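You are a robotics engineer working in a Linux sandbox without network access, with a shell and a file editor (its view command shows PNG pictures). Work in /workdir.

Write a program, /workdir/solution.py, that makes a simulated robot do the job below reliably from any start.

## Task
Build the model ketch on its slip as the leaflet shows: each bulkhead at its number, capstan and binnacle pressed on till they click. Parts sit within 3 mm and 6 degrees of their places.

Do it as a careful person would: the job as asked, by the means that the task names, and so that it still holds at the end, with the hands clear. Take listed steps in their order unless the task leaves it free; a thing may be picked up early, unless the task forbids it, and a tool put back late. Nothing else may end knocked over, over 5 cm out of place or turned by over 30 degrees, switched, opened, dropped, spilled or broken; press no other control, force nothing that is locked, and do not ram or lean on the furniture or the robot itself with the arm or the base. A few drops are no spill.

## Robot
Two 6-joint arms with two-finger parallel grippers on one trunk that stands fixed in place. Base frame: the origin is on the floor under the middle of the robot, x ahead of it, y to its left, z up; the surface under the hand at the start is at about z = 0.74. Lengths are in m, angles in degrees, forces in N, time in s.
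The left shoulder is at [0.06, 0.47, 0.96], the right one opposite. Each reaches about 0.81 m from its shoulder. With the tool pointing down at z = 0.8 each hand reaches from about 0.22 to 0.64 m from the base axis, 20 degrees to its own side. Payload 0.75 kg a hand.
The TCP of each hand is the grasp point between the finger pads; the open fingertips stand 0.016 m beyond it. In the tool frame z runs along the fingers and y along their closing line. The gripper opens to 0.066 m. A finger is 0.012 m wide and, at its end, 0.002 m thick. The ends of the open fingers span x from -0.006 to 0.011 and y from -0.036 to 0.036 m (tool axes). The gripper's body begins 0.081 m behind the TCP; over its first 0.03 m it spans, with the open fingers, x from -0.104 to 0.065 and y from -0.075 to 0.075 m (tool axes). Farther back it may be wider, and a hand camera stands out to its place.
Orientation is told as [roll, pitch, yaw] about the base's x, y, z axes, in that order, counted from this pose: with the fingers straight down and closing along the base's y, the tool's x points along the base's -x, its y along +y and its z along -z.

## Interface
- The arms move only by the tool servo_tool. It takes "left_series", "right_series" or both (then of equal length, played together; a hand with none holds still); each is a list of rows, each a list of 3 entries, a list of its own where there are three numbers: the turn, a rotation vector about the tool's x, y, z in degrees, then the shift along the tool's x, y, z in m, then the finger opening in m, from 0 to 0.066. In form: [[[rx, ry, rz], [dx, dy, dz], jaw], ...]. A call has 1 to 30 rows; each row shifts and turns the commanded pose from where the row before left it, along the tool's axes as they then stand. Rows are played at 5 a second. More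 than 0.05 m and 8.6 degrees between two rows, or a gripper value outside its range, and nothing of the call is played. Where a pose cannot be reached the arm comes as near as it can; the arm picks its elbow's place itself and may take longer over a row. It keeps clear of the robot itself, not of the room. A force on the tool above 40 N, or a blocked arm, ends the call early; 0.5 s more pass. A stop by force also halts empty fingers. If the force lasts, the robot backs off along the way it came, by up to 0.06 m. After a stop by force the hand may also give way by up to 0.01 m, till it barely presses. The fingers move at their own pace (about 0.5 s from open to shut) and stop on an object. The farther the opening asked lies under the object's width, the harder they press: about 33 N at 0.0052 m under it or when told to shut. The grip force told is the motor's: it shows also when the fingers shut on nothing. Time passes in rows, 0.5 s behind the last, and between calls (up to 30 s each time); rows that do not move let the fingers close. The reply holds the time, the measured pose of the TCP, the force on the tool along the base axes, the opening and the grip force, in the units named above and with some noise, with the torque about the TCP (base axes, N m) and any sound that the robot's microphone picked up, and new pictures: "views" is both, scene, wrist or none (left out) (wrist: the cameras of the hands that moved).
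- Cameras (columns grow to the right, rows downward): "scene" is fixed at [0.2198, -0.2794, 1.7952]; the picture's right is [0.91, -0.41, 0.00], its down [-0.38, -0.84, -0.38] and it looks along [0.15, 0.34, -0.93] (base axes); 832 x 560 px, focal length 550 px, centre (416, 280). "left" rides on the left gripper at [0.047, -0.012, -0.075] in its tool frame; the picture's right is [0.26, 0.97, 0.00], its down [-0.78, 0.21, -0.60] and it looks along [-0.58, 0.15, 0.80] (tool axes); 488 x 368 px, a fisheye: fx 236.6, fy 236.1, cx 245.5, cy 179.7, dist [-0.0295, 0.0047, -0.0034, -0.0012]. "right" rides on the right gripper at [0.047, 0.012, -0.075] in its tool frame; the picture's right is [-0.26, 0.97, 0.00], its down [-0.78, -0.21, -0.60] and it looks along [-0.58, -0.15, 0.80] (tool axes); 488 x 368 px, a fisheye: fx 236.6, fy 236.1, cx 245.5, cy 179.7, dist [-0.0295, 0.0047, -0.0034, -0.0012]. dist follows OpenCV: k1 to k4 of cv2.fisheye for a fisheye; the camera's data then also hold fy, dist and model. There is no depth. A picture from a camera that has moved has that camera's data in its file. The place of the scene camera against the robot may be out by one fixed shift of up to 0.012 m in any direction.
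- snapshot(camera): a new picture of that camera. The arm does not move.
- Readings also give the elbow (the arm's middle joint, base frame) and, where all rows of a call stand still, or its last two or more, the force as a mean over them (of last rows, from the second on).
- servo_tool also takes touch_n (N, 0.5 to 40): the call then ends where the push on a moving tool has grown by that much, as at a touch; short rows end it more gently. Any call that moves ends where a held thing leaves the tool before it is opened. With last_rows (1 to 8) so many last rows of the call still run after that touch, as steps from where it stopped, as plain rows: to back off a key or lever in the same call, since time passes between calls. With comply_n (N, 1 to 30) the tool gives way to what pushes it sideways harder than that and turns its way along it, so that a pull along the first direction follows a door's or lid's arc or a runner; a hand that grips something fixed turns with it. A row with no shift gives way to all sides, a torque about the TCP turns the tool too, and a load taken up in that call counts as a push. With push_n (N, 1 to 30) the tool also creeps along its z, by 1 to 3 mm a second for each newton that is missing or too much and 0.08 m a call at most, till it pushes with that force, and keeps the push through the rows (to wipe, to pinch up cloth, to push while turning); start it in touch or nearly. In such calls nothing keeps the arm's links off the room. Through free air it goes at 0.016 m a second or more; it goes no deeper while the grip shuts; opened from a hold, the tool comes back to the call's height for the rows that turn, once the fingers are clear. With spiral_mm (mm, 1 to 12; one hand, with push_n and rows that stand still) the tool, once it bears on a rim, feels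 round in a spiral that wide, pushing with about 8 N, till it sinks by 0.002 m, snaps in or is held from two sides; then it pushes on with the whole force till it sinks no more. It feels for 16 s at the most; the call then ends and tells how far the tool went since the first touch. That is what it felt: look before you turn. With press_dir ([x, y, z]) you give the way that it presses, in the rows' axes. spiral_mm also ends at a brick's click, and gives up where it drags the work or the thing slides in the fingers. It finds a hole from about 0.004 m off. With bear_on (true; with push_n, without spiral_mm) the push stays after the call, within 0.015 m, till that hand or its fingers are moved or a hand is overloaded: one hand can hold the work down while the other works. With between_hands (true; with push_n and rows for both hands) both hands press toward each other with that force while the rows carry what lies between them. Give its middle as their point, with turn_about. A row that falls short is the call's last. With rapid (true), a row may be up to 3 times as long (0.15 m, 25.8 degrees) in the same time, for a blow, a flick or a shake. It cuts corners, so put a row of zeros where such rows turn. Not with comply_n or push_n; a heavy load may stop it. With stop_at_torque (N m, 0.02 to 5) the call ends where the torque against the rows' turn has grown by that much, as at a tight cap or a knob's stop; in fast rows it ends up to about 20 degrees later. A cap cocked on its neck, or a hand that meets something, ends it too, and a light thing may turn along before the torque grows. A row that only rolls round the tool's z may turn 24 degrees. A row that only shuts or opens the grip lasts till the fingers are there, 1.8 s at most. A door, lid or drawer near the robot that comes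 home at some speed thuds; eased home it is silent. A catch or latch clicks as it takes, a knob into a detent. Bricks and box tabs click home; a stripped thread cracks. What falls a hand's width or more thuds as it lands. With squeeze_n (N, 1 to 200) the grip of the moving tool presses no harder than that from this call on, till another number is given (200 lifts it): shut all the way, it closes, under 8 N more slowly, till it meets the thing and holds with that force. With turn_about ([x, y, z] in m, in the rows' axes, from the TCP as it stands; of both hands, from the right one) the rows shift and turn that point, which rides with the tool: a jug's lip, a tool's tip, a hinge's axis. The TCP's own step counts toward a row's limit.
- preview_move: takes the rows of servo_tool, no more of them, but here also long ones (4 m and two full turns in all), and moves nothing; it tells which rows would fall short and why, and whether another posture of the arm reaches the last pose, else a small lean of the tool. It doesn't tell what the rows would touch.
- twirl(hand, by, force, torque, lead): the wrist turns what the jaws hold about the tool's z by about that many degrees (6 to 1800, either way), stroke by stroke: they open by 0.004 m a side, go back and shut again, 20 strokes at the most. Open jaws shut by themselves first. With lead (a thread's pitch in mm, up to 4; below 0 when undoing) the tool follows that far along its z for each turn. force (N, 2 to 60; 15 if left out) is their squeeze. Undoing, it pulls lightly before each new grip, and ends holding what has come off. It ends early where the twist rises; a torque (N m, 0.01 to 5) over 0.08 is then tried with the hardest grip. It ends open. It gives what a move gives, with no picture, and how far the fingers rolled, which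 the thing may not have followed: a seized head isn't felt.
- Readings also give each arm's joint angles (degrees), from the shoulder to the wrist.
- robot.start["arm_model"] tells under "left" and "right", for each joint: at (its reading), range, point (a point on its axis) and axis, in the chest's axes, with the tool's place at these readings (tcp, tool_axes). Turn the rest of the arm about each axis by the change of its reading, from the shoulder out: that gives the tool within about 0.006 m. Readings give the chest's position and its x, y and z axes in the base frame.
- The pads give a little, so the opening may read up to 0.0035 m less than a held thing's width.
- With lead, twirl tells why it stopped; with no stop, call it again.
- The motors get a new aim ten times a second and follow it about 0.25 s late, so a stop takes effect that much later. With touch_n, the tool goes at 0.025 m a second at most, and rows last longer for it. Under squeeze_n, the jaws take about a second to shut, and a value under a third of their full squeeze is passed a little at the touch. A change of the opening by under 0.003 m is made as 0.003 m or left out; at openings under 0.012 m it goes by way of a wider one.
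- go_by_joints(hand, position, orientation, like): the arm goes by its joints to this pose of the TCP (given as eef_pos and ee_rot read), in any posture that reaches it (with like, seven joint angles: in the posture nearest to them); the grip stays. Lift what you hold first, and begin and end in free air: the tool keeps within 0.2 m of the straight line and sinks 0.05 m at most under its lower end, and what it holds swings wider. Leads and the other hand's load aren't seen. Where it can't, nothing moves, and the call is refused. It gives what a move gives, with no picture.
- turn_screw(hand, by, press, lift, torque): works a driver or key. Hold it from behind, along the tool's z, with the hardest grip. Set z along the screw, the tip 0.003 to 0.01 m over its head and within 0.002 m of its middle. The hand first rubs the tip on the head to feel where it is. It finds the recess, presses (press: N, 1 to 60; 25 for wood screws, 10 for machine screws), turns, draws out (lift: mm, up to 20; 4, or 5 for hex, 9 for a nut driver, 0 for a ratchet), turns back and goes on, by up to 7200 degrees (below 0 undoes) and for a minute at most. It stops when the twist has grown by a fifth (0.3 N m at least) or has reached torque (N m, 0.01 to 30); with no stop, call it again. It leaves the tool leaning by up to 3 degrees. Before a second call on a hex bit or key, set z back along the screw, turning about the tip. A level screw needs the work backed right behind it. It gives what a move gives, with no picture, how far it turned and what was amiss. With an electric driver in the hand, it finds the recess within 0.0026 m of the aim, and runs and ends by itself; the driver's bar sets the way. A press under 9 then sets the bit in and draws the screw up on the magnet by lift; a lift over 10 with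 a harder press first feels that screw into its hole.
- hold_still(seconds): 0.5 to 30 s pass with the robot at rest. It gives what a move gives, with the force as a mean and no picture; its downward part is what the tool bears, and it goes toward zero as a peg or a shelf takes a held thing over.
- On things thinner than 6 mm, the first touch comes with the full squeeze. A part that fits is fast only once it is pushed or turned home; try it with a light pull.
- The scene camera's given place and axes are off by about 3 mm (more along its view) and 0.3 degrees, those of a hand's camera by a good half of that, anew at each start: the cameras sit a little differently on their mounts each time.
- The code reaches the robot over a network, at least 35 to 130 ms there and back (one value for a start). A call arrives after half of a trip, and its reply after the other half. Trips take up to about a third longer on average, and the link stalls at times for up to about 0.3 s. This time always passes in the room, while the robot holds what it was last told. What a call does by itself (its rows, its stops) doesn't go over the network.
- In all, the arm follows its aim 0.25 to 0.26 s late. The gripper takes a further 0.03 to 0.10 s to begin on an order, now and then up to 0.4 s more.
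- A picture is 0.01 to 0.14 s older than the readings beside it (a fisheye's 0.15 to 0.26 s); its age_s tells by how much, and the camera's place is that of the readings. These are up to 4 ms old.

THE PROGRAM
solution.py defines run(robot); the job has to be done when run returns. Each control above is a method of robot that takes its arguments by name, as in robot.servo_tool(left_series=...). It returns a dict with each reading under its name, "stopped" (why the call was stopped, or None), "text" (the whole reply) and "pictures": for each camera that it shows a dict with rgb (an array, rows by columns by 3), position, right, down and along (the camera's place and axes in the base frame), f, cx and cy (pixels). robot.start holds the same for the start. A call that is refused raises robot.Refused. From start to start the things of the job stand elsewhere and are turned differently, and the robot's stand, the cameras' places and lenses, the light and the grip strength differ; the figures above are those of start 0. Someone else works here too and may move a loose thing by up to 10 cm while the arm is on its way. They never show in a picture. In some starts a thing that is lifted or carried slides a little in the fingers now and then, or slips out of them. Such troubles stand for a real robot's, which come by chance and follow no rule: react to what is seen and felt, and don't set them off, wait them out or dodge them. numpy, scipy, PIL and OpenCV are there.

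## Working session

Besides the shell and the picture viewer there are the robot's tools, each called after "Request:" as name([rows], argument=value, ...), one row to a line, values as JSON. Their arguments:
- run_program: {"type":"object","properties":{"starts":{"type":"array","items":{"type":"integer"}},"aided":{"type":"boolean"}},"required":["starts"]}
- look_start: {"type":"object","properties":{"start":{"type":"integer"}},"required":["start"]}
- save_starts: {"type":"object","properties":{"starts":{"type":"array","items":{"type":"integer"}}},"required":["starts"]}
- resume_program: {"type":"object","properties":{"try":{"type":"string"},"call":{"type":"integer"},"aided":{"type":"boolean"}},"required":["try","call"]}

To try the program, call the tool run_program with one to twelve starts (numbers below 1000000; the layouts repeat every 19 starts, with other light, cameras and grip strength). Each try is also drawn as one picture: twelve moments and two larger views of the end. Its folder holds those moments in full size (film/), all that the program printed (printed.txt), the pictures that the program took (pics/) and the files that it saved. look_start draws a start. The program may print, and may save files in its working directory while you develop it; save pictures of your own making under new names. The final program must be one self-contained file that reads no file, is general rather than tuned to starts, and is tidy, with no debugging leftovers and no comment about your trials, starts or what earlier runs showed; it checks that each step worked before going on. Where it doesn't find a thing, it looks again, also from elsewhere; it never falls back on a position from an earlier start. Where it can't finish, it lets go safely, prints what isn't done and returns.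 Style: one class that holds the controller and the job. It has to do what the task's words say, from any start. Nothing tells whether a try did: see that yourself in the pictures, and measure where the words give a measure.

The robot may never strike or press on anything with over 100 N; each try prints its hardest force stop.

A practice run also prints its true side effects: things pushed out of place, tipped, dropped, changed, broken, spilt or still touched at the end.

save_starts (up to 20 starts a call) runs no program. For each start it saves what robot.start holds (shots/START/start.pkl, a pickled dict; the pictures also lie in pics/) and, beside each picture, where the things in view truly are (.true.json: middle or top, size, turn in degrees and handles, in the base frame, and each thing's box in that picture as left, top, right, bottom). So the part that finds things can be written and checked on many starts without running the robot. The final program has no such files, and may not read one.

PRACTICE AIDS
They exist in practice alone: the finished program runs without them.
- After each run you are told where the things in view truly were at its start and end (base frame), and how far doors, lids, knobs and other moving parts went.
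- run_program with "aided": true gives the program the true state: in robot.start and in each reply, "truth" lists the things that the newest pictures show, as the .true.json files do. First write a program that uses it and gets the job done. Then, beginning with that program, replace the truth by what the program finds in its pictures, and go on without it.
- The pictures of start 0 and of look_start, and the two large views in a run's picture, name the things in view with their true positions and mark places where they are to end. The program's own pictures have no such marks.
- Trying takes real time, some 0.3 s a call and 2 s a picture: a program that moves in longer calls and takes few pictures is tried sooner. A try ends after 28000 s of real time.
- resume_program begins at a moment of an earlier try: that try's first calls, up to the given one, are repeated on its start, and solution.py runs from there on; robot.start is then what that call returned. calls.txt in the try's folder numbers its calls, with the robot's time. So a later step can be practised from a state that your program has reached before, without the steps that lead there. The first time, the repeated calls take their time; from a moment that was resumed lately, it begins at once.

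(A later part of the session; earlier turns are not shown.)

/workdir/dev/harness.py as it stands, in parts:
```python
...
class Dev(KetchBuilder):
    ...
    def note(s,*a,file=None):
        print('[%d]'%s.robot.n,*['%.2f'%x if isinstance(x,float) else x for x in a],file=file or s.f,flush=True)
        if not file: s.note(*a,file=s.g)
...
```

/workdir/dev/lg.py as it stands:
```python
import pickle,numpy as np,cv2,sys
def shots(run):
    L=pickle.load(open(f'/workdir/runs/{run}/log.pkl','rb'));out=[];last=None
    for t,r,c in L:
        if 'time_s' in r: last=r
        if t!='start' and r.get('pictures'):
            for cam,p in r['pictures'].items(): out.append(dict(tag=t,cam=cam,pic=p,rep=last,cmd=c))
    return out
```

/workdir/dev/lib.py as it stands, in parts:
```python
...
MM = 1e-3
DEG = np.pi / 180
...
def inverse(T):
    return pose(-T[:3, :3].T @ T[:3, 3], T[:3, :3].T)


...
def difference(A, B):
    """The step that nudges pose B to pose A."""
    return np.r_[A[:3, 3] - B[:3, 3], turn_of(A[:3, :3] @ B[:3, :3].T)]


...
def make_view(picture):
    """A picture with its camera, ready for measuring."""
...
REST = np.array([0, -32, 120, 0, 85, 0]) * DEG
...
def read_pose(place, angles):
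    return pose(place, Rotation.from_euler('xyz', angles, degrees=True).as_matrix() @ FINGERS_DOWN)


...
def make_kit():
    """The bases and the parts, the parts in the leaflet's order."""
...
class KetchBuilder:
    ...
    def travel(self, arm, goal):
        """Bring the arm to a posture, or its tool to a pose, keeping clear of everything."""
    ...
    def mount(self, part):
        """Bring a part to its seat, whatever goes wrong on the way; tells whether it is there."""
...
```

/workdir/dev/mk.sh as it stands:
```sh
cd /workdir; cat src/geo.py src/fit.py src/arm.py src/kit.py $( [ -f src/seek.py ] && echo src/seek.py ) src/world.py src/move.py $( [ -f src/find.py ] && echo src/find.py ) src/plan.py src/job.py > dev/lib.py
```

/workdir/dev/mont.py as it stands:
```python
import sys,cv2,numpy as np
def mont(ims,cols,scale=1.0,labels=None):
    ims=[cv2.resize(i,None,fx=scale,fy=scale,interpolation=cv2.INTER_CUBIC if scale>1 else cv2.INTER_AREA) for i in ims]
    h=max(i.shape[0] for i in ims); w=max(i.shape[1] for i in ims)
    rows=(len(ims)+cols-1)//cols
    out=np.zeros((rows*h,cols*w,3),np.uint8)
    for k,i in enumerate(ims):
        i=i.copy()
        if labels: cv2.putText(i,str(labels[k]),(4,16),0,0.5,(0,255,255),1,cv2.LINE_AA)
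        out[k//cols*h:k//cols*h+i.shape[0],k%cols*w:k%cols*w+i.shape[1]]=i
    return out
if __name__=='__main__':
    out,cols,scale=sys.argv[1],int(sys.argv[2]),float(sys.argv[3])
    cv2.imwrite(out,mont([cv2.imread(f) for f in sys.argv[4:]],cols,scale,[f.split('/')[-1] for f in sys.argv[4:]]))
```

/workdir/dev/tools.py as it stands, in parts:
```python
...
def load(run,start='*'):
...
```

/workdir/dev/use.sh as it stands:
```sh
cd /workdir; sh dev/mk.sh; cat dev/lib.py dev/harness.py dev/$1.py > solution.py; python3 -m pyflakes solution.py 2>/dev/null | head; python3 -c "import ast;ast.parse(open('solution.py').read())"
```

Request:
run_program(starts=[6,10,14,17], aided=true)

```text
start 6: the program ran to its end; ended at 945 s after 594 calls; force stops 0; side effects: none; picture: runs/025_start6/film.png
truly, at the start (base frame, m): keel building slip middle [0.499, 0.03, 0.791], turned -87.0 degrees; bulkhead middle [0.442, 0.375, 0.773], turned 0.0 degrees; bulkhead middle [0.574, 0.375, 0.773], turned 0.0 degrees; bulkhead middle [0.354, 0.375, 0.773], turned 0.0 degrees; bulkhead middle [0.618, 0.375, 0.773], turned 0.0 degrees; bulkhead middle [0.486, 0.375, 0.773], turned 0.0 degrees; bulkhead middle [0.398, 0.375, 0.773], turned 0.0 degrees; bulkhead middle [0.53, 0.375, 0.773], turned 0.0 degrees; ship deck middle [0.45, -0.248, 0.76], turned -1.0 degrees; ship cabin middle [0.277, -0.394, 0.759], turned -50.0 degrees; dinghy middle [0.382, -0.41, 0.755], turned -72.0 degrees; short mast middle [0.536, -0.365, 0.816], turned -91.0 degrees; tall mast middle [0.586, -0.366, 0.841], turned -91.0 degrees; capstan middle [0.433, -0.38, 0.761], turned -91.0 degrees; binnacle middle [0.605, -0.414, 0.753], turned -61.0 degrees; bulkhead board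 middle [0.486, 0.375, 0.75], turned -90.0 degrees
truly, at the end (base frame, m): keel building slip middle [0.326, 0.033, 0.791], turned -73.0 degrees; bulkhead middle [0.442, 0.375, 0.773], turned 0.0 degrees; bulkhead middle [0.574, 0.375, 0.773], turned 0.0 degrees; bulkhead middle [0.354, 0.375, 0.773], turned 0.0 degrees; bulkhead middle [0.618, 0.375, 0.773], turned 0.0 degrees; bulkhead middle [0.486, 0.375, 0.773], turned 0.0 degrees; bulkhead middle [0.398, 0.375, 0.773], turned 0.0 degrees; bulkhead middle [0.53, 0.375, 0.773], turned 0.0 degrees; ship deck middle [0.325, 0.035, 0.838], turned -73.0 degrees; ship cabin middle [0.315, 0.069, 0.843], turned 107.0 degrees; dinghy middle [0.331, 0.015, 0.851], turned -72.0 degrees; short mast middle [0.304, 0.102, 0.864], turned -54.0 degrees; tall mast middle [0.342, -0.018, 0.889], turned -59.0 degrees; capstan middle [0.355, -0.058, 0.843], turned -143.0 degrees; binnacle middle [0.292, 0.142, 0.846], turned -117.0 degrees; bulkhead board middle [0.486, 0.375, 0.75], turned -90.0 degrees

start 10: the program ran to its end; ended at 240 s after 74 calls; force stops 0; side effects: none; picture: runs/025_start10/film.png
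truly, at the start (base frame, m): keel building slip middle [0.539, 0.085, 0.791], turned -81.0 degrees; bulkhead middle [0.489, 0.427, 0.773], turned 2.0 degrees; bulkhead middle [0.621, 0.432, 0.773], turned 2.0 degrees; bulkhead middle [0.401, 0.423, 0.773], turned 2.0 degrees; bulkhead middle [0.665, 0.434, 0.773], turned 2.0 degrees; bulkhead middle [0.533, 0.429, 0.773], turned 2.0 degrees; bulkhead middle [0.445, 0.425, 0.773], turned 2.0 degrees; bulkhead middle [0.577, 0.43, 0.773], turned 2.0 degrees; ship deck middle [0.505, -0.213, 0.76], turned 4.0 degrees; ship cabin middle [0.367, -0.357, 0.761], turned 77.0 degrees; dinghy middle [0.557, -0.359, 0.756], turned 120.0 degrees; short mast middle [0.6, -0.323, 0.816], turned -86.0 degrees; tall mast middle [0.65, -0.319, 0.841], turned -86.0 degrees; capstan middle [0.451, -0.338, 0.761], turned 138.0 degrees; binnacle middle [0.494, -0.342, 0.757], turned -34.0 degrees; ship fittings board middle [0.511, -0.261, 0.755], turned -86.0 degrees
truly, at the end (base frame, m): keel building slip middle [0.539, 0.085, 0.791], turned -81.0 degrees; bulkhead middle [0.489, 0.427, 0.773], turned 2.0 degrees; bulkhead middle [0.621, 0.432, 0.773], turned 2.0 degrees; bulkhead middle [0.401, 0.423, 0.773], turned 2.0 degrees; bulkhead middle [0.665, 0.434, 0.773], turned 2.0 degrees; bulkhead middle [0.533, 0.429, 0.773], turned 2.0 degrees; bulkhead middle [0.445, 0.425, 0.773], turned 2.0 degrees; bulkhead middle [0.577, 0.43, 0.773], turned 2.0 degrees; ship deck middle [0.505, -0.213, 0.76], turned 4.0 degrees; ship cabin middle [0.367, -0.357, 0.761], turned 77.0 degrees; dinghy middle [0.557, -0.359, 0.756], turned 120.0 degrees; short mast middle [0.6, -0.323, 0.816], turned -86.0 degrees; tall mast middle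 [0.65, -0.319, 0.841], turned -86.0 degrees; capstan middle [0.451, -0.338, 0.761], turned 138.0 degrees; binnacle middle [0.494, -0.342, 0.757], turned -34.0 degrees; ship fittings board middle [0.511, -0.261, 0.755], turned -86.0 degrees

start 14: the program ran to its end; ended at 1093 s after 664 calls; force stops 0; side effects: none; picture: runs/025_start14/film.png
truly, at the start (base frame, m): keel building slip middle [0.483, 0.048, 0.791], turned -67.0 degrees; bulkhead middle [0.427, 0.362, 0.773], turned 0.0 degrees; bulkhead middle [0.559, 0.361, 0.773], turned 0.0 degrees; bulkhead middle [0.339, 0.363, 0.773], turned 0.0 degrees; bulkhead middle [0.603, 0.361, 0.773], turned 0.0 degrees; bulkhead middle [0.471, 0.362, 0.773], turned 0.0 degrees; bulkhead middle [0.383, 0.363, 0.773], turned 0.0 degrees; bulkhead middle [0.515, 0.361, 0.773], turned 0.0 degrees; ship deck middle [0.453, -0.242, 0.76], turned 0.0 degrees; ship cabin middle [0.277, -0.38, 0.758], turned -157.0 degrees; dinghy middle [0.387, -0.356, 0.756], turned -90.0 degrees; short mast middle [0.54, -0.358, 0.816], turned -90.0 degrees; tall mast middle [0.59, -0.358, 0.841], turned -90.0 degrees; capstan middle [0.332, -0.431, 0.751], turned -14.0 degrees; binnacle middle [0.455, -0.324, 0.757], turned -179.0 degrees; bulkhead board middle [0.471, 0.362, 0.75], turned -90.0 degrees
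truly, at the end (base frame, m): keel building slip middle [0.306, 0.047, 0.791], turned -82.0 degrees; bulkhead middle [0.427, 0.362, 0.773], turned 0.0 degrees; bulkhead middle [0.559, 0.361, 0.773], turned 0.0 degrees; bulkhead middle [0.339, 0.363, 0.773], turned 0.0 degrees; bulkhead middle [0.603, 0.361, 0.773], turned 0.0 degrees; bulkhead middle [0.471, 0.362, 0.773], turned 0.0 degrees; bulkhead middle [0.383, 0.363, 0.773], turned 0.0 degrees; bulkhead middle [0.515, 0.361, 0.773], turned 0.0 degrees; ship deck middle [0.305, 0.049, 0.838], turned -82.0 degrees; ship cabin middle [0.3, 0.083, 0.843], turned 98.0 degrees; dinghy middle [0.308, 0.028, 0.851], turned 98.0 degrees; short mast middle [0.452, 0.07, 0.747], turned -6.0 degrees; tall mast middle [0.59, -0.358, 0.841], turned -90.0 degrees; capstan middle [0.319, -0.048, 0.843], turned 137.0 degrees; binnacle middle [0.289, 0.16, 0.846], turned -76.0 degrees; bulkhead board middle [0.471, 0.362, 0.75], turned -90.0 degrees

start 17: the program ran to its end; ended at 1066 s after 640 calls; force stops 0; side effects: none; picture: runs/025_start17/film.png
truly, at the start (base frame, m): keel building slip middle [0.483, 0.041, 0.791], turned -83.0 degrees; bulkhead middle [0.429, 0.401, 0.773], turned 4.0 degrees; bulkhead middle [0.56, 0.41, 0.773], turned 4.0 degrees; bulkhead middle [0.341, 0.395, 0.773], turned 4.0 degrees; bulkhead middle [0.604, 0.413, 0.773], turned 4.0 degrees; bulkhead middle [0.473, 0.404, 0.773], turned 4.0 degrees; bulkhead middle [0.385, 0.398, 0.773], turned 4.0 degrees; bulkhead middle [0.516, 0.407, 0.773], turned 4.0 degrees; ship deck middle [0.453, -0.242, 0.76], turned 0.0 degrees; ship cabin middle [0.3, -0.337, 0.761], turned 16.0 degrees; dinghy middle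 [0.375, -0.396, 0.756], turned 29.0 degrees; short mast middle [0.54, -0.358, 0.816], turned -90.0 degrees; tall mast middle [0.59, -0.358, 0.841], turned -90.0 degrees; capstan middle [0.438, -0.327, 0.761], turned -34.0 degrees; binnacle middle [0.521, -0.43, 0.749], turned -115.0 degrees; bulkhead board middle [0.473, 0.404, 0.75], turned -86.0 degrees
truly, at the end (base frame, m): keel building slip middle [0.31, 0.041, 0.791], turned -82.0 degrees; bulkhead middle [0.429, 0.401, 0.773], turned 4.0 degrees; bulkhead middle [0.56, 0.41, 0.773], turned 4.0 degrees; bulkhead middle [0.341, 0.395, 0.773], turned 4.0 degrees; bulkhead middle [0.604, 0.413, 0.773], turned 4.0 degrees; bulkhead middle [0.473, 0.404, 0.773], turned 4.0 degrees; bulkhead middle [0.385, 0.398, 0.773], turned 4.0 degrees; bulkhead middle [0.516, 0.407, 0.773], turned 4.0 degrees; ship deck middle [0.31, 0.043, 0.838], turned -82.0 degrees; ship cabin middle [0.305, 0.078, 0.843], turned -82.0 degrees; dinghy middle [0.313, 0.022, 0.851], turned -82.0 degrees; short mast middle [0.3, 0.112, 0.864], turned -138.0 degrees; tall mast middle [0.317, -0.013, 0.889], turned -84.0 degrees; capstan middle [0.323, -0.054, 0.843], turned 29.0 degrees; binnacle middle [0.294, 0.154, 0.847], turned 77.0 degrees; bulkhead board middle [0.473, 0.404, 0.75], turned -86.0 degrees
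```

```bash
cd /workdir; for s in 6 17; do echo == $s; grep -v "checkpoint\|found \(bench\|slip\|rack\|board\)" runs/025_start$s/log.txt | cut -c1-140 | sed -n '/SURVEY/,$p'; done; echo == 10; cut -c1-140 runs/025_start10/log.txt | grep -v "^  \|^$" | tail -22
```

```text
== 6
[53] SURVEY sim 181 [array([ 1.2,  0.5, -0.7, -3.1,  1.4, -0.5]), array([ 1.3,  0.3,  0. , -2.5, -1.6,  1.1])]
[53] plan_carry deck -> [[right 0 49] 3.25] 0.1s
[53] plan_stand slip list -> (0.319 0.030 0.740 y-72 t0) 1.2s
[53] drag slip (0.319 0.030 0.740 y-72 t0)
[67] plan_carry deck -> [[right 0 41] 1.25] 0.2s
[98] feel False 6 [ 0.7  1.8 15. ] q3 69
[124] feel True 4 [ 0.6 -0.4  9.9] q3 71
[135] MOUNTED deck [0.2 0.2 0.4] [-0.3  0.2  0.2] sim 307 cpu 52
[135] plan_carry capstan -> [[right 8 6] 0.35] 0.2s
[190] TROUBLE RuntimeError('the capstan did not go in')
[209] feel True 4 [-0.1 -0.8  4.3] q3 86
[213] REPLY servo_tool None ['heard: snap']
[219] MOUNTED capstan [0.3 0.1 0.8] [-0.2  0.4  0. ] sim 411 cpu 62
[219] plan_carry binnacle -> [None inf] 0.4s
[219] plan_stand slip list -> None 0.2s
[219] plan_carry binnacle -> [None inf] 0.4s
[219] plan_relay right binnacle (-0.010 0.000 -0.002 y180 t70) 0.02 arr -> [(0.389 -0.225 0.757 y-30 t90) 5.61] 2.5s
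[219] plan_detour right binnacle (-0.010 0.000 -0.002 y180 t70) 0.02 -> [<bound method traced.<locals>.f of <<run_path>.Dev object at 0x7f65
[229] plan_relay right binnacle (-0.010 0.001 -0.002 y-180 t70) 0.02 arr -> [(0.367 -0.240 0.757 y150 t90) 6.16] 2.3s
[229] plan_detour right binnacle (-0.010 0.001 -0.002 y-180 t70) 0.02 -> [<bound method traced.<locals>.f of <<run_path>.Dev object at 0x7f6
[229] hand_over right binnacle (0.357 -0.038 1.063 y109 t51) 12 0
[235] TROUBLE RuntimeError('the binnacle has shifted in the hand')
[235] plan_relay right binnacle (-0.009 0.000 0.002 y165 t88) 0.02 arr -> [None inf] 2.0s
[235] plan_detour right binnacle (-0.009 0.000 0.002 y165 t88) 0.02 -> [<bound method traced.<locals>.f of <<run_path>.Dev object at 0x7f656
[235] hand_over right binnacle (0.370 -0.022 0.977 y109 t33) 4 3
[264] feel True 4 [ 0.9 -0.2  5.6] q3 103
[269] REPLY servo_tool None ['heard: snap']
[275] MOUNTED binnacle [-0.   0.1  0.5] [-0.1  0.   0. ] sim 525 cpu 90
[275] plan_carry cabin -> [[right 0 13] 1.54] 0.1s
[313] feel True 3 [ 0.8 -2.   4.7] q3 69
[323] MOUNTED cabin [ 0.2  0.3 -0.5] [ 0.1 -0.2  0.1] sim 590 cpu 94
[323] plan_carry dinghy -> [[right 1 12] 0.84] 0.1s
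[363] feel True 3 [0.3 0.2 3.3] q3 77
[372] push_again None dinghy
[372] plan_carry dinghy -> [[left 1 9] 0.56] 0.1s
[394] MOUNTED dinghy [-0.3 -0.1  1.9] [-0.2  0.2 -0.1] sim 695 cpu 99
[394] plan_carry short mast -> [[right 11 8] 1.26] 1.0s
[426] feel True 6 [ 0.7 -0.7 22.9] q3 72
[438] MOUNTED short mast [-0.  0.  0.] [-0.  0.  0.] sim 754 cpu 104
[438] plan_carry tall mast -> [[right 11 8] 1.01] 1.2s
[495] TROUBLE RuntimeError('the tall mast did not go in')
[535] feel False 5 [ 0.   2.1 34.7] q3 90
[538] TROUBLE RuntimeError('the tall mast did not go in')
[580] feel True 7 [-1.1 -0.4 23. ] q3 92
[592] MOUNTED tall mast [ 0.  -0.   0.8] [-0.1  0.2  0. ] sim 934 cpu 128
[594] calls 594 pictures 123 sim 945 real 1056 cpu 129
== 17
[40] SURVEY sim 127 [array([-0.9,  0.1,  0.4,  3.1,  0.7, -3. ]), array([ 0.5,  0.3, -0.5,  0.5, -0. ,  3.4])]
[40] plan_carry deck -> [[right 0 49] 3.00] 0.1s
[40] plan_stand slip list -> (0.301 0.044 0.740 y-83 t0) 1.1s
[40] drag slip (0.301 0.044 0.740 y-83 t0)
[55] plan_carry deck -> [[right 0 41] 1.38] 0.3s
[95] feel False 9 [ 0.6  3.3 15.3] q3 66
[114] feel False 7 [ 0.6  1.7 14.5] q3 68
[115] TROUBLE RuntimeError('the deck did not go in')
[136] feel True 5 [0.4 1.8 9.7] q3 69
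[147] MOUNTED deck [ 0.5  0.  -0.1] [-0.3  0.9  0.3] sim 287 cpu 49
[147] plan_carry capstan -> [[right 0 6] 0.31] 0.1s
[176] feel True 5 [-0.5  0.8  5.5] q3 93
[191] push_again None capstan
[191] plan_carry capstan -> [[right 0 6] 0.27] 0.1s
[213] plan_carry capstan -> [[right 0 6] 0.27] 0.1s
[249] feel True 4 [0.1 0.8 6.2] q3 90
[258] REPLY servo_tool None ['heard: snap']
[264] MOUNTED capstan [ 0.3 -0.1  0.3] [-0.   0.4 -0. ] sim 420 cpu 57
[264] plan_carry binnacle -> [None inf] 0.5s
[264] plan_stand slip list -> None 0.2s
[264] plan_carry binnacle -> [None inf] 0.6s
[264] plan_relay right binnacle (0.013 0.000 0.016 y-90 t90) 0.03 arr -> [(0.469 -0.263 0.757 y-30 t90) 3.90] 2.1s
[264] plan_detour right binnacle (0.013 0.000 0.016 y-90 t90) 0.03 -> [<bound method traced.<locals>.f of <<run_path>.Dev object at 0x7fa994
[264] plan_relay right binnacle (0.012 -0.006 0.016 y-115 t90) 0.03 arr -> [(0.342 -0.264 0.757 y-150 t90) 5.55] 2.9s
[264] plan_detour right binnacle (0.012 -0.006 0.016 y-115 t90) 0.03 -> [<bound method traced.<locals>.f of <<run_path>.Dev object at 0x7fa9
[264] plan_relay right binnacle (0.012 0.000 0.025 y0 t78) 0.02 arr -> [(0.397 -0.242 0.757 y120 t90) 4.24] 2.7s
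[264] plan_detour right binnacle (0.012 0.000 0.025 y0 t78) 0.02 -> [<bound method traced.<locals>.f of <<run_path>.Dev object at 0x7fa99438
[264] plan_relay right binnacle (0.012 0.006 0.016 y-65 t90) 0.03 arr -> [(0.363 -0.270 0.757 y-60 t90) 4.03] 2.1s
[264] plan_detour right binnacle (0.012 0.006 0.016 y-65 t90) 0.03 -> [<bound method traced.<locals>.f of <<run_path>.Dev object at 0x7fa994
[264] plan_relay right binnacle (0.011 0.000 0.028 y0 t65) 0.02 arr -> [(0.326 -0.552 0.749 y150 t90) 4.75] 3.0s
[264] plan_detour right binnacle (0.011 0.000 0.028 y0 t65) 0.02 -> [<bound method traced.<locals>.f of <<run_path>.Dev object at 0x7fa99438
[275] plan_relay right binnacle (0.012 -0.001 0.026 y0 t78) 0.02 arr -> [(0.397 -0.242 0.757 y120 t90) 4.32] 2.9s
[275] plan_detour right binnacle (0.012 -0.001 0.026 y0 t78) 0.02 -> [<bound method traced.<locals>.f of <<run_path>.Dev object at 0x7fa9943
[275] put_down right binnacle (0.397 -0.242 0.757 y120 t90)
[290] examine rec binnacle rec (0.414 -0.249 0.774 y-63 t0)
[295] found binnacle (0.402 -0.240 0.756 y30 t87) [0.8 4.6 0.1] 3s
[295] plan_carry binnacle -> [[right 0 29] 2.10] 0.3s
[343] feel True 3 [ 0.1 -0.9  3.9] q3 71
[353] push_again None binnacle
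[353] plan_carry binnacle -> [[left 12 0] 0.16] 0.5s
[378] MOUNTED binnacle [-0.1 -0.1  0.6] [ 0.2 -0.2 -0. ] sim 649 cpu 114
[378] plan_carry cabin -> [[right 0 48] 0.70] 0.0s
[406] feel True 4 [-1.1 -0.2  4.2] q3 77
[416] MOUNTED cabin [ 0.2  0.1 -0.4] [ 0.1 -0.3  0.1] sim 702 cpu 117
[416] plan_carry dinghy -> [[right 1 14] 0.91] 0.1s
[454] feel True 4 [-0.4  0.3  2.9] q3 82
[463] push_again None dinghy
[463] plan_carry dinghy -> [[left 1 9] 0.47] 0.1s
[486] plan_carry dinghy -> [[left 0 9] 0.49] 0.1s
[513] feel True 4 [-0.3 -0.   2.9] q3 86
[522] MOUNTED dinghy [0.2 0.  1.2] [-0.1  0.1 -0.2] sim 836 cpu 126
[522] plan_carry short mast -> [[right 11 10] 1.26] 0.8s
[565] feel True 7 [-0.2  0.7 22.7] q3 76
[579] MOUNTED short mast [-0.1 -0.  -0.4] [ 0.  -0.3  0. ] sim 929 cpu 135
[579] plan_carry tall mast -> [[right 11 4] 1.00] 1.2s
[583] TROUBLE RuntimeError('the tall mast is not where it was')
[587] verify tall mast
[593] found tall mast (0.591 -0.353 0.748 y0 t0) [1.9 5.3 1.5] 2s
[593] plan_carry tall mast -> [[right 11 4] 1.01] 1.2s
[624] feel True 6 [ 0.8  1.8 23.7] q3 77
[637] MOUNTED tall mast [-0.1  0.   1.2] [ 0.1 -0.4 -0. ] sim 1051 cpu 145
[640] calls 640 pictures 119 sim 1066 real 1229 cpu 145
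== 10
[5] found bench (0.690 0.090 0.740 y0 t0)  2s
[5] found slip (0.538 0.083 0.740 y-81 t0) [-1.2 -2.1 -0.1] 2s
[5] found board (0.509 -0.258 0.740 y4 t0) [-1.9  2.6 -0. ] 2s
[5] found rack (0.531 0.423 0.740 y2 t0) [-2.5 -6.2  0.2] 2s
[22] examine rec capstan rec (0.454 -0.340 0.771 y115 t0)
[26] found capstan (0.444 -0.337 0.749 y-43 t0) [-6.6  1.2  0.6] 3s
[26] examine rec binnacle rec (0.493 -0.337 0.774 y-41 t0)
[30] found binnacle (0.475 -0.331 0.757 y55 t90) [-5.9  2.1  0.2] 3s
[30] examine rec cabin rec (0.361 -0.354 0.747 y74 t0)
[35] examine rec cabin rec (0.366 -0.355 0.747 y56 t0)
[44] examine rec cabin rec (0.547 -0.361 0.732 y-48 t0)
[49] examine rec cabin rec (0.655 0.426 0.758 y38 t90)
[65] examine rec cabin rec (0.547 -0.361 0.732 y-50 t0)
[70] examine rec cabin rec (0.639 0.444 0.758 y-141 t90)
[74] Traceback (most recent call last):
LookupError: the cabin is nowhere to be seen
[74] calls 74 pictures 31 sim 240 real 210 cpu 51
```

```bash
cd /workdir; grep -v "checkpoint\|found \(bench\|slip\|rack\|board\)" runs/025_start14/log.txt | cut -c1-150 | sed -n '/SURVEY/,$p' | grep -v "plan_carry"
```

```text
[43] SURVEY sim 141 [array([-0.7, -0.2,  0.8,  1.2, -2.8,  0.8]), array([-0.1, -0. , -0.2,  1.7, -2.2,  5. ])]
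[43] plan_stand slip list -> (0.308 0.048 0.740 y-82 t0) 1.2s
[43] drag slip (0.308 0.048 0.740 y-82 t0)
[111] TROUBLE RuntimeError('the deck did not go in')
[130] feel True 5 [ 2.1 -0.6  9. ] q3 64
[141] MOUNTED deck [ 0.3 -0.2 -0.2] [-0.2  0.3  0.2] sim 282 cpu 47
[201] TROUBLE RuntimeError('the capstan did not go in')
[231] feel False 6 [ 0.6  1.3 10.7] q3 106
[246] TROUBLE RuntimeError('the capstan did not go in')
[277] feel True 6 [ 1.4 -1.1  5.7] q3 106
[286] push_again None capstan
[299] REPLY servo_tool None ['heard: snap']
[305] MOUNTED capstan [ 0.3 -0.3  0.7] [0.3 0.3 0. ] sim 479 cpu 62
[334] feel True 4 [ 0.4 -0.5  4.8] q3 67
[344] push_again None binnacle
[347] TROUBLE RuntimeError('the binnacle is not where it was')
[350] verify binnacle
[354] found binnacle (0.295 0.160 0.830 y-81 t1) [ 5.6  1.3 -0.8] 1s
[354] push_again None binnacle
[356] TROUBLE RuntimeError('the binnacle is not where it was')
[358] verify binnacle
[362] found binnacle (0.295 0.160 0.830 y-81 t0) [ 5.8  1.1 -0.6] 1s
[362] push_again None binnacle
[364] TROUBLE RuntimeError('the binnacle is not where it was')
[366] verify binnacle
[370] found binnacle (0.295 0.160 0.830 y-81 t0) [ 5.9  1.1 -0.7] 1s
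[370] push_again None binnacle
[372] TROUBLE RuntimeError('the binnacle is not where it was')
[374] verify binnacle
[378] found binnacle (0.295 0.160 0.830 y-81 t0) [ 5.8  1.2 -0.5] 1s
[378] push_again None binnacle
[390] REPLY servo_tool None ['heard: snap']
[396] MOUNTED binnacle [ 0.2 -0.   0.5] [0.  0.2 0. ] sim 646 cpu 76
[434] feel True 4 [ 1.  -0.   3.4] q3 72
[443] MOUNTED cabin [ 0.2  0.3 -0.4] [ 0.1 -0.1  0. ] sim 704 cpu 79
[469] REPLY servo_tool stopped in row 1 (right hand): the held thing left the tool; the commanded pose is now the measured one ['stopped in row 1 (rig
[469] TROUBLE RuntimeError('the right arm stopped short: stopped in row 1 (right hand): the held thing left the tool; the commanded pose is now the me
[476] verify dinghy
[480] found dinghy (0.314 0.028 0.844 y-82 t0) [5.8 0.5 0.9] 2s
[480] MOUNTED dinghy [ 0.2 -0.2  2. ] [-0.  -0.3 -0.1] sim 772 cpu 84
[482] TROUBLE RuntimeError('the short mast is not where it was')
[486] verify short mast
[492] found short mast (0.546 -0.356 0.749 y-0 t0) [6.7 2.  1.8] 2s
[545] TROUBLE RuntimeError('the short mast did not go in')
[574] feel False 4 [ 0.3  0.5 35.6] q3 83
[587] TROUBLE RuntimeError('the short mast did not go in')
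[635] TROUBLE RuntimeError('the short mast did not go in')
[635] set_aside right
[635] plan_relay right short mast (0.004 -0.000 0.118 y-179 t63) 0.01 arr -> [(0.460 0.000 0.740 y-90 t0) 1.02] 1.1s
[635] put_down right short mast (0.460 0.000 0.740 y-90 t0)
[652] verify short mast
[658] examine rec short mast rec (0.456 0.002 0.758 y-89 t90)
[662] found short mast (0.459 0.001 0.745 y-180 t87) [ 6.6 -0.   1.5] 6s
[662] plan_stand slip list -> None 0.1s
[662] TROUBLE LookupError('no way to take the short mast')
[662] plan_stand slip list -> None 0.1s
[662] TROUBLE LookupError('no way to take the short mast')
[662] FAILED short mast [ 159.7 -117.9  -50.3] [-87.2  -6.9  -0. ] sim 1067 cpu 123
[664] calls 664 pictures 152 sim 1093 real 1160 cpu 123
```

```bash
cd /workdir; awk -F'[][]' '$2>=492 && $2<=560' runs/025_start14/steps.txt | grep -v "see.*\(slip\|deck\|board\)" | sed 's/  */ /g; s/F \[.*//' | cut -c1-110
```

```text
[492] see right short mast 0.73/103 ok 1.8mm 0.2deg
[492] found short mast (0.546 -0.356 0.749 y-0 t0) [6.7 2. 1.8] 2s
[492] plan_carry short mast -> [[right 11 10] 1.29] 0.7s
[492] take right short mast 11 10
[492] travel right (0.545 -0.360 0.922 y67 t65)
[495] see right short mast 0.69/86 ok 0.7mm 0.3deg
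[497] step [-0.7 -0.3 13. ] [-0.3 -0.1 0.2] lag 2.4 
[498] step [-0.7 -0.2 7.5] [-0.3 0.1 0.2] lag 1.1 
[499] step [-0.4 0.2 4.2] [-0.2 0.2 0.2] lag 1.8 
[500] step [-1.1 0.3 -2.5] [-0.2 0.5 0.2] lag -0.8 
[502] plan_fit right short mast -> (0.000 0.000 0.000 y0 t0) 0.0s
[502] fit right short mast (0.000 0.000 0.000 y0 t0)
[502] travel right (0.301 0.114 0.987 y98 t65)
[503] travel left arr
[506] see_held right short mast [rec rec]
[506] see left short mast 0.94/69 ok 0.8mm 0.1deg
[506] see right short mast 0.80/23 ok 0.9mm 0.2deg
[506] plan_fit right short mast -> (0.000 0.000 0.000 y0 t0) 0.0s
[506] close_in right short mast (0.301 0.118 0.796 y-82 t0) 0.04
[508] step [ 0.4 -1. 52.5] [-0.3 -0.3 -0.2] lag 0.8 
[509] step [ 0.2 0.1 50.5] [-0.3 -0.3 -0.1] lag 2.3 
[510] step [ 1.4 0.4 46.2] [-0.4 -0.3 -0.1] lag 1.7 
[511] step [ 0.9 0.2 43.6] [-0.3 -0.4 -0.1] lag 2.8 
[512] step [ 0.2 0.7 40.9] [-0.2 -0.4 -0.1] lag 2.7 
[513] step [-0.2 -0.2 38. ] [-0.3 -0.4 -0. ] lag 2.4 
[514] step [-0.3 -0.3 37.6] [-0.3 -0.4 -0.1] lag 2.5 
[516] see_held right short mast [rec rec]
[516] see left short mast 0.91/74 ok 0.3mm 0.1deg
[516] see right short mast 0.82/22 ok 0.2mm 0.1deg
[516] plan_fit right short mast -> (0.000 0.000 0.000 y0 t0) 0.0s
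[516] close_in right short mast (0.301 0.118 0.796 y-82 t0) 0.04
[518] step [-0.4 -0.1 54.2] [-0.2 -0.5 0.1] lag 2.4 
[519] step [ 0.6 -0.7 50.8] [-0.1 -0.4 0.1] lag 2.6 
[520] step [ 1.5 -0.3 47.2] [-0.1 -0.5 0. ] lag 2.7 
[521] step [ 0.2 -0.3 43.4] [-0.2 -0.5 0.1] lag 2.5 
[522] step [ 0.7 -0.2 41.6] [-0.2 -0.5 0.1] lag 3.3 
[523] step [-0.4 -0.5 38.6] [-0.2 -0.5 0.1] lag 2.9 
[524] step [-1.2 -0.6 35.7] [-0.4 -0.3 0. ] lag 1.2 
[526] see_held right short mast [rec rec]
[526] see left short mast 0.90/75 ok 0.6mm 0.1deg
[526] see right short mast 0.87/24 ok 0.1mm 0.0deg
[526] plan_fit right short mast -> (0.000 0.000 0.000 y0 t0) 0.0s
[526] close_in right short mast (0.301 0.118 0.796 y-82 t0) 0.04
[528] step [ 0.3 0.6 54.9] [-0.2 -0.3 0.1] lag 3.1 
[529] step [ 0.8 0.1 51.8] [-0.3 -0.3 0.1] lag 3.6 
[530] step [-0.3 -0. 47.9] [-0.3 -0.3 0. ] lag 3.4 
[531] step [ 0.2 -0.6 44.4] [-0.3 -0.4 0. ] lag 3.5 
[532] step [ 0.4 0.3 42.1] [-0.3 -0.3 0. ] lag 3.8 
[533] step [-0.8 -0.4 39. ] [-0.4 -0.3 0. ] lag 3.3 
[534] step [-1. -0.5 37.1] [-0.5 -0.3 0.1] lag 2.9 
[536] see_held right short mast [rec rec]
[536] see left short mast 0.93/74 ok 0.5mm 0.1deg
[536] see right short mast 0.84/24 ok 0.2mm 0.0deg
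[536] plan_fit right short mast -> (0.000 0.000 0.000 y0 t0) 0.0s
[536] close_in right short mast (0.301 0.118 0.796 y-82 t0) 0.04
[538] step [ 0.8 -0.3 54.2] [-0.3 -0.3 -0.2] lag 2.5 
[539] step [ 0. -0. 50.] [-0.2 -0.3 -0.2] lag 1.9 
[540] step [ 0.9 0.6 47.3] [-0.2 -0.3 -0.2] lag 2.8 
[541] step [ 0.4 -0.2 43.5] [-0.3 -0.4 -0.1] lag 2.7 
[542] step [-0. -0.6 40.9] [-0.3 -0.3 -0.3] lag 2.7 
[543] step [-0.7 -0.8 37.1] [-0.5 -0.2 -0.2] lag 1.4 
[545] see_held right short mast [rec rec]
[545] see left short mast 0.93/75 ok 0.2mm 0.0deg
[545] see right short mast 0.84/23 ok 0.1mm 0.1deg
[545] plan_fit right short mast -> (0.000 0.000 0.000 y0 t0) 0.0s
[545] TROUBLE RuntimeError('the short mast did not go in')
[545] recover
[545] plan_fit right short mast -> (0.000 0.000 0.000 y0 t0) 0.0s
[545] fit right short mast (0.000 0.000 0.000 y0 t0)
[545] travel right (0.301 0.114 0.985 y97 t64)
[546] travel left arr
[550] see_held right short mast [rec rec]
[550] see left short mast 0.87/83 ok 0.6mm 0.2deg
[550] see right short mast 0.82/23 ok 0.2mm 0.1deg
[550] plan_fit right short mast -> (0.000 0.000 0.000 y0 t0) 0.0s
[550] close_in right short mast (0.299 0.119 0.796 y-82 t0) 0.04
[552] step [ 0.7 -0.1 53.7] [-0.2 -0.5 -0.1] lag 2.0 
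[553] step [-0.3 0.7 50.8] [-0.1 -0.4 -0.1] lag 2.8 
[554] step [ 0.8 0.2 47.3] [-0.2 -0.5 -0.1] lag 2.9 
[555] step [ 0.4 -0.7 44.3] [-0.2 -0.4 -0.1] lag 3.5 
[556] step [-0.1 0.2 40.6] [-0.2 -0.4 -0.1] lag 2.4 
[557] step [ 0.2 -0.1 38.2] [-0.3 -0.5 -0.1] lag 2.5 
[558] step [ 0.1 -0.2 37.7] [-0.3 -0.5 -0.1] lag 2.7 
[560] see_held right short mast [rec rec]
[560] see left short mast 0.88/86 ok 0.9mm 0.1deg
[560] see right short mast 0.78/25 ok 0.3mm 0.1deg
[560] plan_fit right short mast -> (0.000 0.000 0.000 y0 t0) 0.0s
[560] close_in right short mast (0.299 0.119 0.796 y-82 t0) 0.04
```

```bash
cd /workdir; awk -F'[][]' '$2>=514 && $2<=545' runs/025_start14/steps.txt | grep "see.*\(slip\|deck\|board\)" | sed 's/  */ /g; s/F \[.*//' | cut -c1-110; cd dev; cat > c29.py <<'E'
from tools import *
# error of the held part against its seat in each picture
S=pickle.load(open(f'/workdir/runs/{sys.argv[1]}/shots.pkl','rb')); kit=make_kit()
for x in S:
    if not int(sys.argv[2])<=x['n']<=int(sys.argv[3]) or 'hands' not in x: continue
    for a,(w,T,h) in x['hands'].items():
        if h and a==x['cam']:
            P=x['poses']; seat=P[kit[h]['host']]@kit[h]['seat']; d=difference(P[h],seat)
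            print(x['n'],h,(d[:3]/MM).round(1),'tilt %.1f'%np.degrees(np.arccos(P[h][2,2])),'slip',(P['slip'][:2,3]/MM).round(1),'tool',(T[:3,3]/MM).round(1),'local',((inverse(T)@P[h])[:3,3]/MM).round(1))
E
python3 c29.py 025_start14 500 640
```

```text
[516] see left slip 0.61/153 ok 0.4mm 0.0deg
[516] see left deck 0.81/149 ok 0.2mm 0.0deg
[516] see right slip 0.00/0 BAD 0.0mm 0.0deg
[516] see right deck 0.00/0 BAD 0.0mm 0.0deg
[526] see left slip 0.62/161 ok 0.2mm 0.1deg
[526] see left deck 0.80/146 ok 0.2mm 0.0deg
[526] see right slip 0.00/0 BAD 0.0mm 0.0deg
[526] see right deck 0.00/0 BAD 0.0mm 0.0deg
[536] see left slip 0.60/156 ok 0.2mm 0.0deg
[536] see left deck 0.79/149 ok 0.2mm 0.0deg
[536] see right slip 0.00/0 BAD 0.0mm 0.0deg
[536] see right deck 0.00/0 BAD 0.0mm 0.0deg
[545] see left slip 0.61/156 ok 0.1mm 0.0deg
[545] see left deck 0.78/146 ok 0.2mm 0.0deg
[545] see right slip 0.00/0 BAD 0.0mm 0.0deg
[545] see right deck 0.00/0 BAD 0.0mm 0.0deg
506 short mast [-1.   1.  71.1] tilt 0.2 slip [311.1  46.6] tool [299.8 115.2 986.5] local [-105.9    1.1   55.5]
516 short mast [-1.5 -0.7 37.5] tilt 0.4 slip [311.1  46.3] tool [299.4 113.8 952.6] local [-105.6    1.    55.4]
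526 short mast [-2.4 -1.8 35.5] tilt 0.6 slip [311.2  46.2] tool [298.7 113.6 950.3] local [-105.5    0.9   54.9]
536 short mast [-2.2 -0.8 36.8] tilt 0.5 slip [311.3  46.2] tool [298.9 114.3 951.5] local [-105.3    0.8   55.1]
545 short mast [-1.5 -1.5 36.2] tilt 0.6 slip [311.2  46.3] tool [299.6 113.9 951. ] local [-105.3    0.9   55.2]
550 short mast [ 2.3 -4.  67.1] tilt 1.0 slip [310.  47.] tool [303.  112.6 982.1] local [-105.6    0.6   55.1]
560 short mast [-1.3 -0.4 36.5] tilt 0.4 slip [309.9  47.1] tool [298.5 114.9 951.8] local [-105.6    0.2   55.7]
570 short mast [-1.1 -0.4 36.2] tilt 0.4 slip [309.7  47. ] tool [298.3 115.1 951.1] local [-105.4    0.1   55.4]
577 short mast [-2.5 -0.2 40.5] tilt 0.6 slip [309.7  46.9] tool [298.4 114.3 955.2] local [-104.9    0.1   56.1]
587 short mast [-1.1 -0.9 36.7] tilt 0.4 slip [309.4  47. ] tool [298.8 114.3 951.5] local [-104.6   -0.    56.5]
596 short mast [-3.4 -0.6 67.2] tilt 0.8 slip [309.6  47.2] tool [293.7 117.1 981.9] local [-104.8   -0.3   56.2]
606 short mast [-1.3  1.1 36.7] tilt 0.7 slip [309.7  47.1] tool [295.5 117.2 951.2] local [-104.5   -0.6   56.4]
616 short mast [-1.4 -0.1 36.1] tilt 0.5 slip [309.6  47.2] tool [295.2 116.4 950.5] local [-104.1   -0.8   56.7]
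625 short mast [-1.9 -0.3 37.5] tilt 0.5 slip [309.5  47.3] tool [295.  116.9 951.5] local [-103.7   -1.1   56.8]
635 short mast [-1.4 -1.3 36.2] tilt 0.6 slip [309.5  47.3] tool [295.6 115.9 950.6] local [-103.9   -1.1   57.1]
```

```bash
cd /workdir/dev; cat > c30.py <<'E'
from tools import *
import re
# last step's error before each picture against the error with the picture
kit=make_kit()
for run in sys.argv[1:]:
  S=pickle.load(open(f'/workdir/runs/{run}/shots.pkl','rb')); steps={}
  for l in open(f'/workdir/runs/{run}/steps.txt'):
    m=re.match(r'\[(\d+)\]\s+step \[(.*?)\]',l)
    if m: steps[int(m[1])]=np.array(m[2].split(),float)
  last=None
  for x in S:
    if 'hands' not in x: continue
    for a,(w,T,h) in x['hands'].items():
        if h and a==x['cam'] and x['n']-2 in steps:
            P=x['poses']; seat=P[kit[h]['host']]@kit[h]['seat']; d=difference(P[h],seat)
            if h!=last: print('\n',run[4:],h,end=': '); last=h
            print('(%.1f,%.1f>%.1f,%.1f t%.1f)'%(*steps[x['n']-2][:2],*d[:2]/MM,np.degrees(np.arccos(P[h][2,2]))),end=' ')
E
python3 c30.py 025_start6 025_start14 025_start17; head -c 600 ../runs/025_start6/calls.txt; grep -n "def aim_off" -A6 ../src/*.py
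```

```text
 start6 deck: (-0.6,-0.1>-1.2,0.5 t0.5) (-0.1,0.5>-0.9,1.5 t0.3) (1.4,0.1>0.9,0.8 t0.2) 
 start6 capstan: (-1.1,-0.1>-2.2,-0.3 t0.4) (-1.2,-0.2>-1.9,-0.4 t0.3) (-0.5,-0.1>-1.8,-0.3 t0.2) (-0.2,-0.8>-1.6,-1.1 t0.2) (0.4,0.2>-0.9,-0.1 t0.4) 
 start6 binnacle: (-0.1,0.6>-0.0,0.7 t0.2) 
 start6 cabin: (-0.6,0.4>-0.4,1.1 t2.1) (0.6,-1.2>0.4,-0.4 t0.4) 
 start6 dinghy: (-0.7,0.4>-1.5,0.4 t0.6) (-0.2,-0.0>-1.0,-0.3 t0.1) 
 start6 short mast: (-0.8,0.1>-1.1,0.5 t0.2) 
 start6 tall mast: (-1.3,0.2>1.7,3.3 t1.2) (-0.5,-0.5>-2.6,0.1 t0.8) (0.0,0.2>1.8,3.4 t1.2) (-0.1,0.1>-4.3,-1.7 t1.3) (-1.2,0.3>-1.8,0.7 t1.1) (-0.9,0.1>-1.6,1.2 t0.2) (-0.4,0.3>-0.9,0.8 t0.1) (-1.1,0.3>0.5,2.3 t1.4) (-1.6,0.0>-2.3,0.5 t0.2) (0.3,0.1>-0.7,1.0 t0.3) 
 start14 deck: (-0.6,-0.4>-2.1,-0.3 t0.3) (-0.1,0.2>-1.7,0.3 t0.3) (0.3,-0.7>-1.4,-0.8 t0.2) (-0.2,0.8>-1.6,0.7 t0.3) (-0.1,-0.1>-1.2,-0.3 t0.9) 
 start14 capstan: (-0.4,-0.2>-1.6,0.2 t1.0) (-0.6,-1.1>-1.2,-1.0 t0.4) (-0.7,-0.6>-1.3,-0.7 t0.5) (-0.5,-1.0>-1.2,-0.9 t0.4) (-0.8,-0.9>-1.7,-0.8 t0.4) (-0.4,0.4>-1.1,0.2 t0.5) (-0.6,-0.2>-1.4,-0.3 t0.2) (-0.7,-0.2>-1.6,-0.0 t1.4) (-0.3,-0.8>-0.8,-0.7 t0.4) 
 start14 binnacle: (0.1,-0.5>-0.9,0.0 t0.7) 
 start14 cabin: (-1.0,0.4>-1.4,-0.0 t0.1) (-0.6,0.5>-1.0,-0.7 t0.5) 
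 start14 dinghy: (0.2,-0.1>-0.6,-0.5 t0.5) 
 start14 short mast: (-0.3,-0.3>-1.5,-0.7 t0.4) (-1.2,-0.6>-2.4,-1.8 t0.6) (-1.0,-0.5>-2.2,-0.8 t0.5) (-0.7,-0.8>-1.5,-1.5 t0.6) (0.1,-0.2>-1.3,-0.4 t0.4) (-0.2,0.3>-1.1,-0.4 t0.4) (0.1,-0.6>-1.1,-0.9 t0.4) (-0.1,0.6>-1.3,1.1 t0.7) (-0.4,-0.1>-1.4,-0.1 t0.5) (-0.7,-0.2>-1.9,-0.3 t0.5) (-0.2,-1.2>-1.4,-1.3 t0.6) 
 start17 deck: (0.6,-2.6>1.3,-3.4 t0.8) (-0.7,0.2>-0.4,-1.0 t1.1) (-1.3,1.2>-0.8,0.6 t0.2) (-0.5,1.4>0.1,0.1 t0.8) 
 start17 capstan: (-0.7,0.7>-0.2,0.3 t0.5) (-0.1,-1.2>0.1,-1.6 t0.7) (0.3,0.3>0.8,-0.4 t0.4) 
 start17 binnacle: (-1.4,-1.0>-1.8,-1.1 t0.4) (-0.5,-1.2>-0.4,-1.6 t0.5) (-0.7,-1.2>-0.8,-1.0 t0.3) 
 start17 cabin: (-0.3,-0.1>0.3,-0.2 t0.9) 
 start17 dinghy: (-1.8,-1.0>-1.2,-1.3 t0.8) (-0.2,-0.2>0.4,-0.3 t0.8) (-0.2,0.3>0.2,0.6 t1.0) 
 start17 short mast: (0.1,-0.3>-0.6,3.3 t2.1) (0.2,-0.3>-0.1,-1.0 t1.1) 
 start17 tall mast: (-0.6,-0.2>0.0,-1.0 t0.5) 1 1.1 s go_by_joints
2 4.7 s servo_tool
3 5.5 s go_by_joints
4 9.8 s servo_tool
5 9.9 s snapshot
6 22.6 s servo_tool
7 22.7 s snapshot
8 30.6 s servo_tool
9 35.6 s servo_tool
10 35.6 s snapshot
11 40.5 s servo_tool
12 40.6 s snapshot
13 46.9 s servo_tool
14 47.0 s snapshot
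15 53.2 s servo_tool
16 53.2 s snapshot
17 61.6 s servo_tool
18 62.4 s servo_tool
19 62.5 s snapshot
20 68.2 s servo_tool
21 68.3 s snapshot
22 74.5 s servo_tool
23 74.5 s snapshot
24 78.7 s servo_tool
25 78.8 s snapshot
26 84.3 s servo_tool
27 84.4 s snapshot
28 91.4 s servo_tool
29 91.5 s snapshot
30 99.3 s servo_tool
31 1../src/seek.py:185:def aim_off(tries):
../src/seek.py-186-    """Where to aim beside the measured seat after so many tries that landed on its rim."""
../src/seek.py-187-    return (tries > 1) * 0.9 * MM * np.array([np.cos(2.4 * tries), np.sin(2.4 * tries), 0])
```

```bash
cd /workdir/dev; cat > m9.py <<'E'
def main(d):
    a=d.arms['right']; np.set_printoptions(precision=2)
    def show(tag,rep):
        pic=d.robot.snapshot(camera='right'); T=read_pose(rep['right_eef_pos'],rep['right_ee_rot']); C=make_view(pic['pictures']['right']).told
        d.note(tag,'in tool',difference(inverse(T)@C,a.mount)/np.r_[[MM]*3,[DEG]*3],'in base',difference(C,T@a.mount)/np.r_[[MM]*3,[DEG]*3],list(pic)if tag=='start' else '')
    d.note(a.mount[:3,3]/MM)
    show('start',d.robot.start); show('still',d.robot.hold_still(seconds=1))
    for q in (REST,REST+np.r_[0,0,0,0,0,90]*DEG,REST+np.r_[0,0,0,0,0,-90]*DEG,REST+np.r_[30,30,-30,40,-30,160]*DEG):
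        d.travel(a,q); show('moved',d.reply); show('still',d.robot.hold_still(seconds=1))
E
cd ..; sh dev/use.sh m9
```

```text
(no output)
```

Request:
run_program(starts=[14], aided=true)

```text
start 14: the program ran to its end; ended at 33 s after 21 calls; force stops 0; side effects: none; picture: runs/026_start14/film.png
truly, at the start (base frame, m): keel building slip middle [0.483, 0.048, 0.791], turned -67.0 degrees; bulkhead middle [0.427, 0.362, 0.773], turned 0.0 degrees; bulkhead middle [0.559, 0.361, 0.773], turned 0.0 degrees; bulkhead middle [0.339, 0.363, 0.773], turned 0.0 degrees; bulkhead middle [0.603, 0.361, 0.773], turned 0.0 degrees; bulkhead middle [0.471, 0.362, 0.773], turned 0.0 degrees; bulkhead middle [0.383, 0.363, 0.773], turned 0.0 degrees; bulkhead middle [0.515, 0.361, 0.773], turned 0.0 degrees; ship deck middle [0.453, -0.242, 0.76], turned 0.0 degrees; ship cabin middle [0.277, -0.38, 0.758], turned -157.0 degrees; dinghy middle [0.387, -0.356, 0.756], turned -90.0 degrees; short mast middle [0.54, -0.358, 0.816], turned -90.0 degrees; tall mast middle [0.59, -0.358, 0.841], turned -90.0 degrees; capstan middle [0.332, -0.431, 0.751], turned -14.0 degrees; binnacle middle [0.455, -0.324, 0.757], turned -179.0 degrees; bulkhead board middle [0.471, 0.362, 0.75], turned -90.0 degrees
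truly, at the end (base frame, m): keel building slip middle [0.483, 0.048, 0.791], turned -67.0 degrees; bulkhead middle [0.427, 0.362, 0.773], turned 0.0 degrees; bulkhead middle [0.559, 0.361, 0.773], turned 0.0 degrees; bulkhead middle [0.339, 0.363, 0.773], turned 0.0 degrees; bulkhead middle [0.603, 0.361, 0.773], turned 0.0 degrees; bulkhead middle [0.471, 0.362, 0.773], turned 0.0 degrees; bulkhead middle [0.383, 0.363, 0.773], turned 0.0 degrees; bulkhead middle [0.515, 0.361, 0.773], turned 0.0 degrees; ship deck middle [0.453, -0.242, 0.76], turned 0.0 degrees; ship cabin middle [0.277, -0.38, 0.758], turned -157.0 degrees; dinghy middle [0.387, -0.356, 0.756], turned -90.0 degrees; short mast middle [0.54, -0.358, 0.816], turned -90.0 degrees; tall mast middle [0.59, -0.358, 0.841], turned -90.0 degrees; capstan middle [0.332, -0.431, 0.751], turned -14.0 degrees; binnacle middle [0.455, -0.324, 0.757], turned -179.0 degrees; bulkhead board middle [0.471, 0.362, 0.75], turned -90.0 degrees
```

```bash
cd /workdir; cat runs/026_start14/log.txt
```

```text
[0] [ 47.77  12.56 -75.24]
[1] start in tool [-0.1  -0.2   0.    0.04 -0.05 -0.  ] in base [ 0.1  -0.2   0.   -0.04 -0.05  0.  ] ['stopped', 'text', 'taken', 'truth', 'pictures']
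[3] still in tool [-0.05  0.05 -0.11 -0.02  0.01  0.09] in base [ 0.05  0.05  0.11  0.02  0.01 -0.09] 
[6] moved in tool [ 0.11  0.37 -0.64  0.11 -0.    0.1 ] in base [-0.19  0.37  0.62 -0.09 -0.   -0.12] 
[8] still in tool [ 0.13  0.27 -0.64  0.1   0.01  0.01] in base [-0.22  0.27  0.62 -0.09  0.01 -0.03] 
[10] moved in tool [-0.49 -0.93 -0.28  0.01 -0.06  0.01] in base [-0.96 -0.48  0.16 -0.06  0.01 -0.02] 
[12] still in tool [-0.49 -0.83 -0.27  0.06 -0.07  0.  ] in base [-0.86 -0.48  0.16 -0.07  0.06 -0.01] 
[14] moved in tool [-0.68  0.76 -0.49 -0.06  0.04  0.09] in base [-0.82  0.68  0.39 -0.03  0.06 -0.09] 
[16] still in tool [-0.64  0.68 -0.48 -0.03  0.02 -0.  ] in base [-0.74  0.64  0.39 -0.02  0.03  0.  ] 
[19] moved in tool [-1.17 -0.57 -0.3  -0.08 -0.11  0.11] in base [-1.27 -0.25 -0.34 -0.1   0.12 -0.07] 
[21] still in tool [-1.13 -0.48 -0.32 -0.   -0.09  0.02] in base [-1.19 -0.31 -0.34 -0.06  0.07  0.03] 
[21] calls 21 pictures 0 sim 31 real 33 cpu 1
```

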